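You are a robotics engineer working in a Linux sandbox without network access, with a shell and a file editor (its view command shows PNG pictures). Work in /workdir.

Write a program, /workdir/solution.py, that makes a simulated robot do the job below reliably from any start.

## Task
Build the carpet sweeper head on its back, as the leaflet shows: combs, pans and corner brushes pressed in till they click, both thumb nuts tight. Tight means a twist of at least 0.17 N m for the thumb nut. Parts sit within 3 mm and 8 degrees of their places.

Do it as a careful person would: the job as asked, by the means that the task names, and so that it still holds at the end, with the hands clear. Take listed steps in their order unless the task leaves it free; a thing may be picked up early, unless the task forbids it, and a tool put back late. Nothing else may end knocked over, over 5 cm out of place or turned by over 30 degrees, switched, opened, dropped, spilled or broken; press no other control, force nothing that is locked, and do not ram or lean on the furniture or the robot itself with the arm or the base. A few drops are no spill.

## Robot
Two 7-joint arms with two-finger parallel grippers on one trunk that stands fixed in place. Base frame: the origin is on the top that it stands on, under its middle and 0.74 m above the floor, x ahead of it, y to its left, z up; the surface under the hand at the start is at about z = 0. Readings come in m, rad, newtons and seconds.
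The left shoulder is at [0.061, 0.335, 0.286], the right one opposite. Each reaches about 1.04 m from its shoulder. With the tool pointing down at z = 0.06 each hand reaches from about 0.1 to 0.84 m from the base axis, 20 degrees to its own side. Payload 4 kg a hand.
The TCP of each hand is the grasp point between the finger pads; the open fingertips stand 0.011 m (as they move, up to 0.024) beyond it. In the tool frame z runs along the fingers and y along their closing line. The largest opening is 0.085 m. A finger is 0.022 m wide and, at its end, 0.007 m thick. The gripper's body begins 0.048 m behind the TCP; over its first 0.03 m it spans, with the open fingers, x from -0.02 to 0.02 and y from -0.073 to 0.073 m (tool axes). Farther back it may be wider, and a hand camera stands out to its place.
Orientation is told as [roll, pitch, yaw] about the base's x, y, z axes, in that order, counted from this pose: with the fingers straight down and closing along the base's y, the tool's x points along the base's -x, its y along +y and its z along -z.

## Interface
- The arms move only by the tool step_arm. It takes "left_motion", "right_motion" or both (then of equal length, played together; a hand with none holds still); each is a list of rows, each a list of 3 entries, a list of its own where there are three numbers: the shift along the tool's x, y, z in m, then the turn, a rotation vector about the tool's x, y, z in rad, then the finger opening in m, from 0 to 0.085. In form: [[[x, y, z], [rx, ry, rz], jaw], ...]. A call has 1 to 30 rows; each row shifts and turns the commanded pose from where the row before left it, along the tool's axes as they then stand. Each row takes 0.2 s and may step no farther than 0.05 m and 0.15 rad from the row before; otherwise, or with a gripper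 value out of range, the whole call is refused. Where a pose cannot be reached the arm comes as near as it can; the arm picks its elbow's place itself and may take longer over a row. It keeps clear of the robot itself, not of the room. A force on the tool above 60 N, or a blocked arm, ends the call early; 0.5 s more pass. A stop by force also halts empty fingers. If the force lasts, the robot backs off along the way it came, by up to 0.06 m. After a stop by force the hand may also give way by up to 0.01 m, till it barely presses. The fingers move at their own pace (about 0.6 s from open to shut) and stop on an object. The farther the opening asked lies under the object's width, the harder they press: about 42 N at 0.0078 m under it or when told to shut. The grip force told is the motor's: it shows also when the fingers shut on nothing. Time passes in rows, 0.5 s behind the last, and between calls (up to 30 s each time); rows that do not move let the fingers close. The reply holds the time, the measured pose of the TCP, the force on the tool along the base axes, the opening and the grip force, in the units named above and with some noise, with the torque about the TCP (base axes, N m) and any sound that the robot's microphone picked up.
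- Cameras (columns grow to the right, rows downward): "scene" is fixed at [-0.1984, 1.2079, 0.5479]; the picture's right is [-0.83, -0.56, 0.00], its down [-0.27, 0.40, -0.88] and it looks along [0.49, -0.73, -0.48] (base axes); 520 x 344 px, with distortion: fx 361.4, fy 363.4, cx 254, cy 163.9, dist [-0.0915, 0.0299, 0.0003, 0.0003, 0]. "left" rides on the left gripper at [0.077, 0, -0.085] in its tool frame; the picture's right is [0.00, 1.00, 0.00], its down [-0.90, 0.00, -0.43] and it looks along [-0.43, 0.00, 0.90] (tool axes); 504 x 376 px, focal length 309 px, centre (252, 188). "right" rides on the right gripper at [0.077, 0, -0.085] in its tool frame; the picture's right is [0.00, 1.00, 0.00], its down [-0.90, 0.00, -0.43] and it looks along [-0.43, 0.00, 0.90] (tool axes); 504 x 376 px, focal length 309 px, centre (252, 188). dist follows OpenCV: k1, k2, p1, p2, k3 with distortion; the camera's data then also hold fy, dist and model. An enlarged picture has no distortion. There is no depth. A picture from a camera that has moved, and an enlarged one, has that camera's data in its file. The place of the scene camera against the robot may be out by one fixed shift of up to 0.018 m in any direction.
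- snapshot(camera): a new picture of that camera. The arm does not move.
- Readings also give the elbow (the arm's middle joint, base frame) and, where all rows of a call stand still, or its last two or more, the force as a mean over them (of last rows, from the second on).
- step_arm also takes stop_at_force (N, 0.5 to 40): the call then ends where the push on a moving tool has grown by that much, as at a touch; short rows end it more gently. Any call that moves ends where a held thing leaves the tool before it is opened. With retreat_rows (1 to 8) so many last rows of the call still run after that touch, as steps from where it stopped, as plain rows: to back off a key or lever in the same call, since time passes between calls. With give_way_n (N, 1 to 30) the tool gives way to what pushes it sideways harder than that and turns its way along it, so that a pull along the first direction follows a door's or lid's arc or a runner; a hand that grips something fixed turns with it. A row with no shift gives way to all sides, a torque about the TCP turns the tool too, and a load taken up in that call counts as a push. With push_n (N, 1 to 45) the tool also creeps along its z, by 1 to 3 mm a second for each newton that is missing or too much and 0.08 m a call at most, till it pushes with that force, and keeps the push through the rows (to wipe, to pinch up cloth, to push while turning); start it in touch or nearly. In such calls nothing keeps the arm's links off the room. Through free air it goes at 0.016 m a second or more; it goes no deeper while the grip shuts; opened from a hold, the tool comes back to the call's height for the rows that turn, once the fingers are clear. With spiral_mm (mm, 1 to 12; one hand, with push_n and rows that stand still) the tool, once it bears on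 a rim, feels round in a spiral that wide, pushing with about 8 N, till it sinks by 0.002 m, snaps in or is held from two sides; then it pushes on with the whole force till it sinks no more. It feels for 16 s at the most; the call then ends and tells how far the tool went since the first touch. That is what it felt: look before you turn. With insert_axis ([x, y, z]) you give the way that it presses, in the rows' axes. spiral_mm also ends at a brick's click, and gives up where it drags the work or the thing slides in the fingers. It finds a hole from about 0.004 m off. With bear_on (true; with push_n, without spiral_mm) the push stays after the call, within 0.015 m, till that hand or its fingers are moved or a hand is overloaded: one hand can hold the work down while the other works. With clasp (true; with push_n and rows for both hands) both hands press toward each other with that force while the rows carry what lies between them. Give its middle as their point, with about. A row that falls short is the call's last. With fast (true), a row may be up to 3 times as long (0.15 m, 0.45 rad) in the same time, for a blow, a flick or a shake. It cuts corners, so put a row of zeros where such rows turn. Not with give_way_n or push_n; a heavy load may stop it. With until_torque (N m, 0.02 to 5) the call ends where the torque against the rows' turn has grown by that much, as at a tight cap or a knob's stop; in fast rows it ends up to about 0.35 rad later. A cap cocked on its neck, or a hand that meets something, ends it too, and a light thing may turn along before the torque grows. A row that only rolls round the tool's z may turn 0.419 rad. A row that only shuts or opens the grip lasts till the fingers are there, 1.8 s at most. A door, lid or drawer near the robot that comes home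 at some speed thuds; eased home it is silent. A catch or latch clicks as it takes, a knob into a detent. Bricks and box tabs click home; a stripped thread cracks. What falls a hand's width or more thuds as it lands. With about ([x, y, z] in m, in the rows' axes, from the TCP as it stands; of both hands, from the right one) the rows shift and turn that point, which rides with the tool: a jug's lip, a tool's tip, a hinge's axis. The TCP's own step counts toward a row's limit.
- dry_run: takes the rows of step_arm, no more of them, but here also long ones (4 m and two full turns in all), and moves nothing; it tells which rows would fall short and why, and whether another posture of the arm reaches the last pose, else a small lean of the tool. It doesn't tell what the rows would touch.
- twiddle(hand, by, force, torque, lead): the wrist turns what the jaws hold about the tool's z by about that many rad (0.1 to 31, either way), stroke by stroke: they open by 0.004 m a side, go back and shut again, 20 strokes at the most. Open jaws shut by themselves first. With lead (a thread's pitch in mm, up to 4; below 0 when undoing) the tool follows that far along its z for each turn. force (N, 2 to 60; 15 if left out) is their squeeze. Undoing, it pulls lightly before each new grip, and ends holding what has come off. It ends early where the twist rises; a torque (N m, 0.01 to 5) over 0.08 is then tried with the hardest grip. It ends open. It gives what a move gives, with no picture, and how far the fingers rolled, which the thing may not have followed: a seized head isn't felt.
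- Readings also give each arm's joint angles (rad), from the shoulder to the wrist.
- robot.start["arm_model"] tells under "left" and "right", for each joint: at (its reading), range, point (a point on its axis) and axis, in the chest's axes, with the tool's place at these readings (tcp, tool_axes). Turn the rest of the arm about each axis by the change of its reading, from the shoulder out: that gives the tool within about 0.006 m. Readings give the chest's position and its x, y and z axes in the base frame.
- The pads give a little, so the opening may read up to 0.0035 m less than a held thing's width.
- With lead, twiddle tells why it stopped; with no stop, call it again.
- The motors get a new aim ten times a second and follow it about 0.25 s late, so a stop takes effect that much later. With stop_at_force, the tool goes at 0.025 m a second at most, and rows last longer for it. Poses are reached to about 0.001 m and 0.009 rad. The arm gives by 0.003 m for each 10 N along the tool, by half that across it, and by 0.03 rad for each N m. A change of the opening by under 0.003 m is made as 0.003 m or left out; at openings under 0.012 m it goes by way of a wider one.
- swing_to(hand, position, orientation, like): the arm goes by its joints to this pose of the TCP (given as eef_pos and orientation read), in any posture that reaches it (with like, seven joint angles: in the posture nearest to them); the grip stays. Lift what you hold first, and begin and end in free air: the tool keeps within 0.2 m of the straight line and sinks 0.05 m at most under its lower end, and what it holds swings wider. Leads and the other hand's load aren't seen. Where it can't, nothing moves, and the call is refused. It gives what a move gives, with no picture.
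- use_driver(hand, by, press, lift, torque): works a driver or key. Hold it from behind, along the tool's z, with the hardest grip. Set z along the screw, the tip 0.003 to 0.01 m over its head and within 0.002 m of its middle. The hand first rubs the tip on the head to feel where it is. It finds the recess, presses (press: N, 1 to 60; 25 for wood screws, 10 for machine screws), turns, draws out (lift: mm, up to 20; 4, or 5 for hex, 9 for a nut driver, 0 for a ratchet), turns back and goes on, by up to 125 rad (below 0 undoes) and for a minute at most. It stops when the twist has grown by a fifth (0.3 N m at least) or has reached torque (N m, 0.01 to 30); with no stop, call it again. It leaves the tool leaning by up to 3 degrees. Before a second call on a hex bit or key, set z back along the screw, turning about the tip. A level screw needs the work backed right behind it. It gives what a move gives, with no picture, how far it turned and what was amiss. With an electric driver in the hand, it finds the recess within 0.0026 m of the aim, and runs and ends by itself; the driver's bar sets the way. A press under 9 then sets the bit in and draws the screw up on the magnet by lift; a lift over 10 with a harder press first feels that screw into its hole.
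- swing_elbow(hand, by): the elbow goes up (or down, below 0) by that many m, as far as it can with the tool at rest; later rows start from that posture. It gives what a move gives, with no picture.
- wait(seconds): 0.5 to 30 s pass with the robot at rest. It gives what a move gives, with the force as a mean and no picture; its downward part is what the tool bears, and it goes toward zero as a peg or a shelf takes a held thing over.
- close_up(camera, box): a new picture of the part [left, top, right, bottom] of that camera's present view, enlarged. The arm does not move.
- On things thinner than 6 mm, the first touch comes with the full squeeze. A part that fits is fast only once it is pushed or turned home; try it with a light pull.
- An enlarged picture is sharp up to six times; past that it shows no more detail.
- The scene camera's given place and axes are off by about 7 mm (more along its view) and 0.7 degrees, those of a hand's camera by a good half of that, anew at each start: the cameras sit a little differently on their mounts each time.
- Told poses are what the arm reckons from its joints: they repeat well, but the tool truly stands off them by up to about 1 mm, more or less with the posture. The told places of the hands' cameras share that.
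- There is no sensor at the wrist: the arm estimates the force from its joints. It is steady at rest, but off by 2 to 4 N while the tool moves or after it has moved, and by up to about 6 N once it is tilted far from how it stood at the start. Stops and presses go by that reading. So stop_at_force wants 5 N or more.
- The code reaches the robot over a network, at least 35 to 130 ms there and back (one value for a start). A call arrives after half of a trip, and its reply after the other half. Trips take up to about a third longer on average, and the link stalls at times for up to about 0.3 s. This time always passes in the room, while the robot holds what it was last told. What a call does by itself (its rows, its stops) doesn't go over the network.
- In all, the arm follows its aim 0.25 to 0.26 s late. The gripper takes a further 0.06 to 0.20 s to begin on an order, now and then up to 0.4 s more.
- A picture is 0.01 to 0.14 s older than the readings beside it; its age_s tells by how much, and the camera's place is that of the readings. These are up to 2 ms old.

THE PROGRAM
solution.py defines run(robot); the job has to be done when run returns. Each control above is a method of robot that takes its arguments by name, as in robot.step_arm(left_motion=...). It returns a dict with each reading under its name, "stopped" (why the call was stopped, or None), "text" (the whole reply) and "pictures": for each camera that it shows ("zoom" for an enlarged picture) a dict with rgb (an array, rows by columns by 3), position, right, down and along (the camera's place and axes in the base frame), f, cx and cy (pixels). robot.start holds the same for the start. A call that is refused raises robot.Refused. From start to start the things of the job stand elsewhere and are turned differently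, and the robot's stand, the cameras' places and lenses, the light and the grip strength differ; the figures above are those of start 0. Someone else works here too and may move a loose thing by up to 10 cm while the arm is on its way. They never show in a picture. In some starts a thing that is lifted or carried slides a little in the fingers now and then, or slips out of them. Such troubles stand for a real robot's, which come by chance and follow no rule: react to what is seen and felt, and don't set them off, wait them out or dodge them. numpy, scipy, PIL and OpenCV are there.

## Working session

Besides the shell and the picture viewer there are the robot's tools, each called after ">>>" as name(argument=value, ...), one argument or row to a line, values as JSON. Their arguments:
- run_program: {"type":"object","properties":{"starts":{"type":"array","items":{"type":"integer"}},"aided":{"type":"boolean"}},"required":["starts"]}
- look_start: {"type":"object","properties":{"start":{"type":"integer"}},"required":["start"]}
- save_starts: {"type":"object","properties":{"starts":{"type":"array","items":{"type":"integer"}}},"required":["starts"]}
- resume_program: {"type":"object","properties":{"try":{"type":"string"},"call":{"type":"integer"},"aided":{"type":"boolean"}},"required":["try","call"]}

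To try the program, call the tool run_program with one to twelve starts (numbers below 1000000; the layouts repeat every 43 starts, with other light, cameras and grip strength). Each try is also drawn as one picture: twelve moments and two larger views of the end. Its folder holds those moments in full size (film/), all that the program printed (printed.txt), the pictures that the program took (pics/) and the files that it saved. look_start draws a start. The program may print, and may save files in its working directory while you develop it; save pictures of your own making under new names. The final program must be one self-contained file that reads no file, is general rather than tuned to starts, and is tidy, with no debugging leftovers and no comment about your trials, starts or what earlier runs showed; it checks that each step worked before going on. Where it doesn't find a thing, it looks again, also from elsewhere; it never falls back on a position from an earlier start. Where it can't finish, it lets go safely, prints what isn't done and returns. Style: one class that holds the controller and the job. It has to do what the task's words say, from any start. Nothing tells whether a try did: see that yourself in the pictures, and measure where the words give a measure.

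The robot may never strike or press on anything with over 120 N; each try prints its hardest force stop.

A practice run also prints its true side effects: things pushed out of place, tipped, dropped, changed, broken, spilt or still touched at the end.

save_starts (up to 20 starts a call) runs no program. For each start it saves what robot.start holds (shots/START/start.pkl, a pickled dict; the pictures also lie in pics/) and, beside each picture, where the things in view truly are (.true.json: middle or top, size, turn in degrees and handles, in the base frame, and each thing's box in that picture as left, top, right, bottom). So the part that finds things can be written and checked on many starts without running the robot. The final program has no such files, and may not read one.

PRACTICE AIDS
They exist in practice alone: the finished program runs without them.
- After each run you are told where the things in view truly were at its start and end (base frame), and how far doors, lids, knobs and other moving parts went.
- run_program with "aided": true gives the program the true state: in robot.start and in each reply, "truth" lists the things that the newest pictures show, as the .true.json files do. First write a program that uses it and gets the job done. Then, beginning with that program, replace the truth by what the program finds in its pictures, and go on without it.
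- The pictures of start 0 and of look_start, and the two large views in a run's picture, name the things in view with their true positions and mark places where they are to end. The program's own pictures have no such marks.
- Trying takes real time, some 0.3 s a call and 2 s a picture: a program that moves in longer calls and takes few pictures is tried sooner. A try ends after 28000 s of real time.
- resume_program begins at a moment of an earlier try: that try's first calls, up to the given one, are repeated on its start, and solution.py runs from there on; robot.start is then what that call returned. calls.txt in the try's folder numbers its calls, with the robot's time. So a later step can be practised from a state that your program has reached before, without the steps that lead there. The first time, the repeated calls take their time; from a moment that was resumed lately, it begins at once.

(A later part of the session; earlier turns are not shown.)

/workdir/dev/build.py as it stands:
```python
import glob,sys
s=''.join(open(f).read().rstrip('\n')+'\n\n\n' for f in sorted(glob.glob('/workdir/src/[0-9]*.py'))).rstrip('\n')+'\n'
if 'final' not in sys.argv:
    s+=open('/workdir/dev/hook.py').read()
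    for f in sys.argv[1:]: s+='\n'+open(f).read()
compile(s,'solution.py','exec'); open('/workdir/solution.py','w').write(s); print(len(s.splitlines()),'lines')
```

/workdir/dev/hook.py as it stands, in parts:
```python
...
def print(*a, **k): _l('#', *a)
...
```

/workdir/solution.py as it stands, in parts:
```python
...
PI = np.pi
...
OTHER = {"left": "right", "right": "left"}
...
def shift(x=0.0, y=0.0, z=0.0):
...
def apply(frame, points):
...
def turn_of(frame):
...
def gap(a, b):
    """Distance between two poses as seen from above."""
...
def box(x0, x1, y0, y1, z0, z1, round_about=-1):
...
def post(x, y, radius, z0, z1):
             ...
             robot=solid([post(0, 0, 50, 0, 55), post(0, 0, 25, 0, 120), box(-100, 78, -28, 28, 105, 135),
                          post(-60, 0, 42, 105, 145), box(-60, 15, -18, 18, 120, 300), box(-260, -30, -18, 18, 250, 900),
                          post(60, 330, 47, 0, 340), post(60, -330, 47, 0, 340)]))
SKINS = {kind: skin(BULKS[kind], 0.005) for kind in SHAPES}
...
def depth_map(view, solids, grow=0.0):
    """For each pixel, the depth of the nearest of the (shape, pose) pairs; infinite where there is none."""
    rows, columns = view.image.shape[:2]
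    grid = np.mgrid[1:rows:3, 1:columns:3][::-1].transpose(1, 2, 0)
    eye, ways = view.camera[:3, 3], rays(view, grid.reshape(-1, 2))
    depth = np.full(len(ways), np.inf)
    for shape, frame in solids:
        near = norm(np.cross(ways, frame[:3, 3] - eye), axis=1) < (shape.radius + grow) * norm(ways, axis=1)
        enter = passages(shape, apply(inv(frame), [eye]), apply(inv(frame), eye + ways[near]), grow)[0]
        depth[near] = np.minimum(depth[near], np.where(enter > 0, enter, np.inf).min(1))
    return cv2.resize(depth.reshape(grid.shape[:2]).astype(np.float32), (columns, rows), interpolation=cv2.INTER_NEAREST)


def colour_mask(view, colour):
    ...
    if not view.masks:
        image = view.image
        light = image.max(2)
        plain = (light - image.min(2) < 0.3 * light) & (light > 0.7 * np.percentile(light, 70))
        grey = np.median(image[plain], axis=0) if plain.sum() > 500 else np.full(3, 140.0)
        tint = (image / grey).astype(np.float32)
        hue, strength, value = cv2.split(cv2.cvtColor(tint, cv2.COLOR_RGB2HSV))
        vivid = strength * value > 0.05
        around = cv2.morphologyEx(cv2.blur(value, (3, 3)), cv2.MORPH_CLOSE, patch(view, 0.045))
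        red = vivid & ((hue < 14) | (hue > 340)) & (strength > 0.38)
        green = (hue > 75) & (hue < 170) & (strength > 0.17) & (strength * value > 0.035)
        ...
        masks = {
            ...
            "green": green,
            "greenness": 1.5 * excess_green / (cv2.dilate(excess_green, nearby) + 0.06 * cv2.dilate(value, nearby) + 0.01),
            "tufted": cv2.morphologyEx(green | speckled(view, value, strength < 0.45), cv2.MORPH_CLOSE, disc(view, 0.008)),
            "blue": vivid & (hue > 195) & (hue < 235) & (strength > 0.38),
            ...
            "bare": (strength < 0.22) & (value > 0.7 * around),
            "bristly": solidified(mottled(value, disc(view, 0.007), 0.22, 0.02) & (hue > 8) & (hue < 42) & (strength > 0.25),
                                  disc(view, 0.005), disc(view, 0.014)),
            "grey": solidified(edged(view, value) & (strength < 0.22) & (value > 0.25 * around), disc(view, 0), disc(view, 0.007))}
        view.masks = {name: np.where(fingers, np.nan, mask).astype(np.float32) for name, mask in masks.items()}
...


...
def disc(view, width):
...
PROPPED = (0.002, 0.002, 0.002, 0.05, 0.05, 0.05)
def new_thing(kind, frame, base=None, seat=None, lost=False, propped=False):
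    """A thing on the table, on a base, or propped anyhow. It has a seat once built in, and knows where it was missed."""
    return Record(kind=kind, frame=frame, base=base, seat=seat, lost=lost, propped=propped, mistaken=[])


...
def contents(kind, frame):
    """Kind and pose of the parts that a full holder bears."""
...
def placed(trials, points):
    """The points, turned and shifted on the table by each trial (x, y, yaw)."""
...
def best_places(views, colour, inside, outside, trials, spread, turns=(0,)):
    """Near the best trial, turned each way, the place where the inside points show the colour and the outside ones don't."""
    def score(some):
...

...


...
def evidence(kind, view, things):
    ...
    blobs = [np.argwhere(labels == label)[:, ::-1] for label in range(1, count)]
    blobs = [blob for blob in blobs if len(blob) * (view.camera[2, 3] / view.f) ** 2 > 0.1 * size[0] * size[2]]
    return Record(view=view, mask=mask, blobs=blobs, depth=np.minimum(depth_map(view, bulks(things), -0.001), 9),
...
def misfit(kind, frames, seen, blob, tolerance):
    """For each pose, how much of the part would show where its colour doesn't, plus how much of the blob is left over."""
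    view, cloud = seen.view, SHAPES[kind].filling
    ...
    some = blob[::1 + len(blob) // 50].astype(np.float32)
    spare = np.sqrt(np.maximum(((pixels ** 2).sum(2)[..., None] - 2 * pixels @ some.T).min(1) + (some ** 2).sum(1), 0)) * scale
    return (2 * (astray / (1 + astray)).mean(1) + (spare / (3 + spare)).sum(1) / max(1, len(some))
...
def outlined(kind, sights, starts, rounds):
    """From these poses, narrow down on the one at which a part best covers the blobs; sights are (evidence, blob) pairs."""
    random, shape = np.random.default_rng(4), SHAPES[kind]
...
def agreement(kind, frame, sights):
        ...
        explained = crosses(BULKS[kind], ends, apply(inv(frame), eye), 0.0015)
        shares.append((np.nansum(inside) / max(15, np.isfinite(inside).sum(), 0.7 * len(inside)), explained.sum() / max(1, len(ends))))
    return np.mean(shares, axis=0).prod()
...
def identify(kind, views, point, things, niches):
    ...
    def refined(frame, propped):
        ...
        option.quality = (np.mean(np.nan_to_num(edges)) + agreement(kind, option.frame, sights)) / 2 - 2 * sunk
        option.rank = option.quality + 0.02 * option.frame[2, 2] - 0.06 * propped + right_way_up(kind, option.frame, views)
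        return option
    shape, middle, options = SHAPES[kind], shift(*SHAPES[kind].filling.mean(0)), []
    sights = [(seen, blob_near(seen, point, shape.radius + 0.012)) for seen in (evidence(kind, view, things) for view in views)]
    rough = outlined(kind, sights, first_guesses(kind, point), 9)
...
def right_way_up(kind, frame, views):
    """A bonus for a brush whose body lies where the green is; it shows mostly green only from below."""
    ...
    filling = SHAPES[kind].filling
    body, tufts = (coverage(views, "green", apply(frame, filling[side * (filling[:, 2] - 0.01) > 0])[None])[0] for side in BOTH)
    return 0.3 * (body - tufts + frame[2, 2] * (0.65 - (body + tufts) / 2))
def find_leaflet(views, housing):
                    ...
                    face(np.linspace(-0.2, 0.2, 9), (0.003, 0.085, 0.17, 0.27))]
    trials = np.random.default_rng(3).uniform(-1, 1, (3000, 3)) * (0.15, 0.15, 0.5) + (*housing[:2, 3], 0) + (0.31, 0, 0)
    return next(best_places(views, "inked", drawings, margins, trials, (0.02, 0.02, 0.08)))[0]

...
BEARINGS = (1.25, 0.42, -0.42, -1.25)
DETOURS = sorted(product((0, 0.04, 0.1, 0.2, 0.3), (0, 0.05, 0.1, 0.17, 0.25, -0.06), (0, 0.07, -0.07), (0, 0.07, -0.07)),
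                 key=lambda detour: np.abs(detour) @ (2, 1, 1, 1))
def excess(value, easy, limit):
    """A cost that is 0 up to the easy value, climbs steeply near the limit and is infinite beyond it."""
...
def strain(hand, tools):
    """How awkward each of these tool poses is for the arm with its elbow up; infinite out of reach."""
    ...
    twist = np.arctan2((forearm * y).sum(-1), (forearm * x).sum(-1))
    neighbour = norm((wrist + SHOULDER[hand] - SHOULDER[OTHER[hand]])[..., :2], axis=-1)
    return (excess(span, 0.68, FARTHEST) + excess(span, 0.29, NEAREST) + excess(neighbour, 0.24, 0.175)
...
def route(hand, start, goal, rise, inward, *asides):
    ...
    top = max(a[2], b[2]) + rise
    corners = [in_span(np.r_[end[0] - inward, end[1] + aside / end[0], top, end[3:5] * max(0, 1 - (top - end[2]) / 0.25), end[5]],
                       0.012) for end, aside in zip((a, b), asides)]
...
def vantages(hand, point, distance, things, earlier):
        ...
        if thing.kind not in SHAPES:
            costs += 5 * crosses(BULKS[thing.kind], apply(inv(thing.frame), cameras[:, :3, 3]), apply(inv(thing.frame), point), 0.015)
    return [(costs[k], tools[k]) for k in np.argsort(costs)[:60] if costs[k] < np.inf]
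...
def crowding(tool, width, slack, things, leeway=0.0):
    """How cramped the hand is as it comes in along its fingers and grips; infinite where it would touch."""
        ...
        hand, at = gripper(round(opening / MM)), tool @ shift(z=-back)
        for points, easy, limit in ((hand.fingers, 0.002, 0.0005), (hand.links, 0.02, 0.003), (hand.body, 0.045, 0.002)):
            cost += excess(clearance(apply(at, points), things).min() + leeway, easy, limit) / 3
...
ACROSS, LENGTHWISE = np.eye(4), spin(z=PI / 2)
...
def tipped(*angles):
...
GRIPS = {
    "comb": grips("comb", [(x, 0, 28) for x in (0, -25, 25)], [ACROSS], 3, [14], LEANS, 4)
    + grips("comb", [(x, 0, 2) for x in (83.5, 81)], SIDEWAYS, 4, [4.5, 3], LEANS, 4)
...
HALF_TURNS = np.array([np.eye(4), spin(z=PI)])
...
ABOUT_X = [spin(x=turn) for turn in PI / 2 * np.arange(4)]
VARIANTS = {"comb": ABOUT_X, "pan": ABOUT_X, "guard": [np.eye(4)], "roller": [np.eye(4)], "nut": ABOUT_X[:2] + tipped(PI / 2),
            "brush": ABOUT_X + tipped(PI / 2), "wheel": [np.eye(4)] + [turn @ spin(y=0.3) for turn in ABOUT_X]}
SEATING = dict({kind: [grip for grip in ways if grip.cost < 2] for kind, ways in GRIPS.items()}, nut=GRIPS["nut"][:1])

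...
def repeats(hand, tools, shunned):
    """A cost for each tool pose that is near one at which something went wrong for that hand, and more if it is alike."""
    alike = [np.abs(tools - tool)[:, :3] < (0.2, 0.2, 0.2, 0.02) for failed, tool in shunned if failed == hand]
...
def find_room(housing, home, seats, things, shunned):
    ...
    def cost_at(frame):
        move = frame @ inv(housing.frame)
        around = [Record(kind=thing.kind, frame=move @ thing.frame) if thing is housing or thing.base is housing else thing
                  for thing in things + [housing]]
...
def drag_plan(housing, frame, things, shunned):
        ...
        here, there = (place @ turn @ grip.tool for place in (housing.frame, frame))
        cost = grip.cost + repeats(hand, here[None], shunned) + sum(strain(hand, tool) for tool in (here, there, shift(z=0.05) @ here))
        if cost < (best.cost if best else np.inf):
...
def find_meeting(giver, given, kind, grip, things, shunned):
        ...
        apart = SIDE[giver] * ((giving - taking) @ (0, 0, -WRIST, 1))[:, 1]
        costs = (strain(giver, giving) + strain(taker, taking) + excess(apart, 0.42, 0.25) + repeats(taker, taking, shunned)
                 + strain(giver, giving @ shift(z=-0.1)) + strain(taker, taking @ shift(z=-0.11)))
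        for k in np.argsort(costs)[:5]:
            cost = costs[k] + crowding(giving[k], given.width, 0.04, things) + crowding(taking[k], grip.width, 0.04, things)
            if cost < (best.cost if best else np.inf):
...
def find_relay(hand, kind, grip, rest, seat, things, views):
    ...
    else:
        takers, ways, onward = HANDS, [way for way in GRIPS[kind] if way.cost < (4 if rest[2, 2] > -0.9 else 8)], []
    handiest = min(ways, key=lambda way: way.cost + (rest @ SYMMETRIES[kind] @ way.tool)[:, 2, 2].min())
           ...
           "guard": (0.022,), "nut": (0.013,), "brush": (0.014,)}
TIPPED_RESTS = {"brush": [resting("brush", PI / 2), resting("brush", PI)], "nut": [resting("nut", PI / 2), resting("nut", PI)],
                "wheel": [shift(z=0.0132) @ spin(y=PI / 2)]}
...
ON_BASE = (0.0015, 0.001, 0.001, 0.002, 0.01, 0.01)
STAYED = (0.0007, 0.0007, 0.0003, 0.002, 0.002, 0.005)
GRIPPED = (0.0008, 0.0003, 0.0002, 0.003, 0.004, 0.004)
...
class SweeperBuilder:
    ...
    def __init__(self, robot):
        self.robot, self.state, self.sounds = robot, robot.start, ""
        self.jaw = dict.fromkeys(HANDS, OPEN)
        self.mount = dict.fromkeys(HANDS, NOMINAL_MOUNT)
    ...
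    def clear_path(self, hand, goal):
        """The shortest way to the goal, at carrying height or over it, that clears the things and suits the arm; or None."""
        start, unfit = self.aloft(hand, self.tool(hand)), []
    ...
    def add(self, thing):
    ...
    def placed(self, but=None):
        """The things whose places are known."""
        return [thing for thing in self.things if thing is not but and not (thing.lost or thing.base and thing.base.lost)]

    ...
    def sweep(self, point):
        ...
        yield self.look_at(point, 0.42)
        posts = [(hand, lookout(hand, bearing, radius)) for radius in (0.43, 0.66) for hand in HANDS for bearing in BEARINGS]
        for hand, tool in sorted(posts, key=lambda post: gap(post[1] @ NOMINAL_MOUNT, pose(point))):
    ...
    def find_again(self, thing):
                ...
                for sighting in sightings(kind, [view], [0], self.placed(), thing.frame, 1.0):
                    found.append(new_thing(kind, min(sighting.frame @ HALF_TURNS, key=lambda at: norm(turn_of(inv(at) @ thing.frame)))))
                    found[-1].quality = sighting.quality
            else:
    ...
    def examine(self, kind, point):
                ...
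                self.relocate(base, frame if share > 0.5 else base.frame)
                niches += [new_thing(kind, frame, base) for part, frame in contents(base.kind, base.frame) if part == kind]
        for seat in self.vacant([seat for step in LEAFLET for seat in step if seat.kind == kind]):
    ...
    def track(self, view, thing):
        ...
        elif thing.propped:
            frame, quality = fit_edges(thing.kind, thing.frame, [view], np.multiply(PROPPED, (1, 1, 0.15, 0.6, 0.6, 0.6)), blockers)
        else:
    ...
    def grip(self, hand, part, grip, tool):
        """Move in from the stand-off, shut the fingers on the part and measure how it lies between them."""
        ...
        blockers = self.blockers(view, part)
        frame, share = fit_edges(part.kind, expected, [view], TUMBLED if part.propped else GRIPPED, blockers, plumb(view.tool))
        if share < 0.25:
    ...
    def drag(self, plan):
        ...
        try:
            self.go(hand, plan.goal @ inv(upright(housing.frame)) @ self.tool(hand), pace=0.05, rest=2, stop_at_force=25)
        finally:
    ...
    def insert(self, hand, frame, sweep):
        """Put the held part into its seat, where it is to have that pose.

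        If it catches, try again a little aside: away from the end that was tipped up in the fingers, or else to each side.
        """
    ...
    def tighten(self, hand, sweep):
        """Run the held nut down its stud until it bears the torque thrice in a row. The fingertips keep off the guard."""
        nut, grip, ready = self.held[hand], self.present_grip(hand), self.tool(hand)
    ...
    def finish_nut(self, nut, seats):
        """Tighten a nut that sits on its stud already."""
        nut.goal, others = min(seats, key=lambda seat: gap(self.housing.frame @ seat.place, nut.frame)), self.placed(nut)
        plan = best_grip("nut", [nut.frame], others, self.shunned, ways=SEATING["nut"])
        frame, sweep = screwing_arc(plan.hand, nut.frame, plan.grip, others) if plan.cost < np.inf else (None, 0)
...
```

```bash
cd /workdir && cp solution.py /tmp/before.py && cat > /tmp/wrap.py <<'E'
import sys,glob; sys.path.insert(0,'dev'); from ed import sub
B={(3,55):'interpolation=',(3,78):'+ 0.06 *',(3,79):'cv2.MORPH_CLOSE',(3,84):'& (hue > 8)',(3,86):'disc(view, 0),',
(4,25):'key=',(4,144):'(0.15 *',(4,176):'key=',(4,205):'for blob in',(4,217):'+ (some ** 2)',(4,258):'explained.sum',(4,286):'for seen in',(4,305):'for side in',
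(5,8):'(0, 0.07, -0.07), (0',(5,65):'end[3:5]',(5,101):'apply(inv(thing.frame), point)',(5,128):'(hand.body',(5,178):'7.6,',(5,182):'[ACROSS]',(5,255):'if thing is housing',(5,286):'for tool in',(5,348):'takers, ways',(5,368):'"nut": [',
(6,56):'self.jaw',(6,193):'if thing is not but',(6,289):'for radius in',(6,381):'[OTHER[hand]]',(6,442):'blockers, plumb',(6,509):'for grip in',(6,536):'pace=0.05'}
for n in (3,4,5,6):
    f=glob.glob(f'src/{n}_*.py')[0]; L=open(f).read().split('\n')
    for (m,i),s in B.items():
        if m!=n: continue
        l=L[i-1]; p=l.index(s); st=[]
        for k,c in enumerate(l[:p]):
            if c in '([{': st.append(k)
            elif c in ')]}' and st: st.pop()
        assert st,(m,i)
        L[i-1]=l[:p].rstrip()+'\n'+' '*(st[-1]+1)+l[p:]
    open(f,'w').write('\n'.join(L))
sub(2,"""box(-60, 15, -18, 18, 120, 300), box(-260, -30, -18, 18, 250, 900),
                          post(60, 330""","""box(-60, 15, -18, 18, 120, 300),
                          box(-260, -30, -18, 18, 250, 900), post(60, 330""")
sub(3,"""1.5 * excess_green / (cv2.dilate(excess_green, nearby)
                                               + 0.06 * cv2.dilate(value, nearby) + 0.01),""","""1.5 * excess_green / (cv2.dilate(excess_green, nearby)
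                                               + 0.06 * cv2.dilate(value, nearby) + 0.01),""")
sub(4,"A thing on the table, on a base, or propped anyhow. It has a seat once built in, and knows where it was missed.","A thing on the table, on a base or propped anyhow; with its seat, and the places where it was missed.",
"Near the best trial, turned each way, the place where the inside points show the colour and the outside ones don't.","Near the best trial, turned each way, the place where only the inside points show the colour.",
"For each pose, how much of the part would show where its colour doesn't, plus how much of the blob is left over.","For each pose, how much of the part would show where its colour doesn't, plus how much of the blob is left.",
"From these poses, narrow down on the one at which a part best covers the blobs; sights are (evidence, blob) pairs.","From these poses, narrow down on the one at which a part best covers the blobs of (evidence, blob) pairs.",
"option.rank = option.quality + 0.02 * option.frame[2, 2] - 0.06 * propped + right_way_up(kind, option.frame, views)","option.rank = (option.quality + 0.02 * option.frame[2, 2] - 0.06 * propped\n                       + right_way_up(kind, option.frame, views))",
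"    trials = np.random.default_rng(3).uniform(-1, 1, (3000, 3)) * (0.15, 0.15, 0.5) + (*housing[:2, 3], 0) + (0.31, 0, 0)\n",
"    behind = np.add((*housing[:2, 3], 0), (0.31, 0, 0))\n    trials = np.random.default_rng(3).uniform(-1, 1, (3000, 3)) * (0.15, 0.15, 0.5) + behind\n")
sub(5,'''"roller": [np.eye(4)], "nut": ABOUT_X[:2] + tipped(PI / 2),
            "brush": ABOUT_X + tipped(PI / 2), "wheel":''','''"roller": [np.eye(4)],
            "nut": ABOUT_X[:2] + tipped(PI / 2), "brush": ABOUT_X + tipped(PI / 2),
            "wheel":''',
"A cost for each tool pose that is near one at which something went wrong for that hand, and more if it is alike.","A cost for each tool pose near one at which something went wrong for that hand, and more if it is alike.",
""" + excess(apart, 0.42, 0.25) + repeats(taker, taking, shunned)
                 + strain(giver, giving @ shift(z=-0.1)) + strain(taker, taking @ shift(z=-0.11)))""",""" + excess(apart, 0.42, 0.25)
                 + repeats(taker, taking, shunned)
                 + strain(giver, giving @ shift(z=-0.1)) + strain(taker, taking @ shift(z=-0.11)))""",
"cost = costs[k] + crowding(giving[k], given.width, 0.04, things) + crowding(taking[k], grip.width, 0.04, things)","cost = (costs[k] + crowding(giving[k], given.width, 0.04, things)\n                    + crowding(taking[k], grip.width, 0.04, things))",
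"PROPPED" if 0 else "STAYED = ","RESTING_ON = (0.002, 0.002, 0.0003, 0.03, 0.03, 0.03)\nSTAYED = ")
sub(6,"The shortest way to the goal, at carrying height or over it, that clears the things and suits the arm; or None.","The shortest way to the goal, at carrying height or over it, that is clear and suits the arm; or None.",
"""                    found.append(new_thing(kind, min(sighting.frame @ HALF_TURNS, key=lambda at: norm(turn_of(inv(at) @ thing.frame)))))
""","""                    frame = min(sighting.frame @ HALF_TURNS, key=lambda at: norm(turn_of(inv(at) @ thing.frame)))
                    found.append(new_thing(kind, frame))
""",
"niches += [new_thing(kind, frame, base) for part, frame in contents(base.kind, base.frame) if part == kind]","niches += [new_thing(kind, at, base) for part, at in contents(base.kind, base.frame) if part == kind]",
"np.multiply(PROPPED, (1, 1, 0.15, 0.6, 0.6, 0.6))","RESTING_ON",
"If it catches, try again a little aside: away from the end that was tipped up in the fingers, or else to each side.","If it catches, try a little aside: away from the end that got tipped up in the fingers, or else to each side.",
"Run the held nut down its stud until it bears the torque thrice in a row. The fingertips keep off the guard.","Run the held nut down its stud until it bears the torque thrice in a row, the fingertips off the guard.",
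"""        nut.goal, others = min(seats, key=lambda seat: gap(self.housing.frame @ seat.place, nut.frame)), self.placed(nut)
""","""        nut.goal = min(seats, key=lambda seat: gap(self.housing.frame @ seat.place, nut.frame))
        others = self.placed(nut)
""")
E
python3 /tmp/wrap.py; sed -i 's/RESTING_ON/LEANING/' src/*.py; awk 'length>120{print FILENAME":"FNR":"$0}' src/*.py | sed 's#src/##; s#_[a-z]*.py##'; python3 dev/build.py final; python3 - <<'E'
import ast,difflib
a,b=(ast.unparse(ast.parse(open(f).read())).split('\n') for f in ('/tmp/before.py','/workdir/solution.py'))
for l in difflib.unified_diff(a,b,n=0,lineterm=''):
    if '"""' not in l and not l.startswith('@@'): print(l[:170])
E
```

```text
2067 lines
--- 
+++ 
-    trials = np.random.default_rng(3).uniform(-1, 1, (3000, 3)) * (0.15, 0.15, 0.5) + (*housing[:2, 3], 0) + (0.31, 0, 0)
+    behind = np.add((*housing[:2, 3], 0), (0.31, 0, 0))
+    trials = np.random.default_rng(3).uniform(-1, 1, (3000, 3)) * (0.15, 0.15, 0.5) + behind
+LEANING = (0.002, 0.002, 0.0003, 0.03, 0.03, 0.03)
-                    found.append(new_thing(kind, min(sighting.frame @ HALF_TURNS, key=lambda at: norm(turn_of(inv(at) @ thing.frame)))))
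+                    frame = min(sighting.frame @ HALF_TURNS, key=lambda at: norm(turn_of(inv(at) @ thing.frame)))
+                    found.append(new_thing(kind, frame))
-                niches += [new_thing(kind, frame, base) for part, frame in contents(base.kind, base.frame) if part == kind]
+                niches += [new_thing(kind, at, base) for part, at in contents(base.kind, base.frame) if part == kind]
-            frame, quality = fit_edges(thing.kind, thing.frame, [view], np.multiply(PROPPED, (1, 1, 0.15, 0.6, 0.6, 0.6)), blockers)
+            frame, quality = fit_edges(thing.kind, thing.frame, [view], LEANING, blockers)
-        If it catches, try again a little aside: away from the end that was tipped up in the fingers, or else to each side.
+        If it catches, try a little aside: away from the end that got tipped up in the fingers, or else to each side.
-        nut.goal, others = (min(seats, key=lambda seat: gap(self.housing.frame @ seat.place, nut.frame)), self.placed(nut))
+        nut.goal = min(seats, key=lambda seat: gap(self.housing.frame @ seat.place, nut.frame))
+        others = self.placed(nut)
```

```bash
cd /workdir && rm -rf runs/024_* && python3 dev/build.py dev/x_log.py && du -sh runs
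```

```text
2156 lines
1.1G	runs
```

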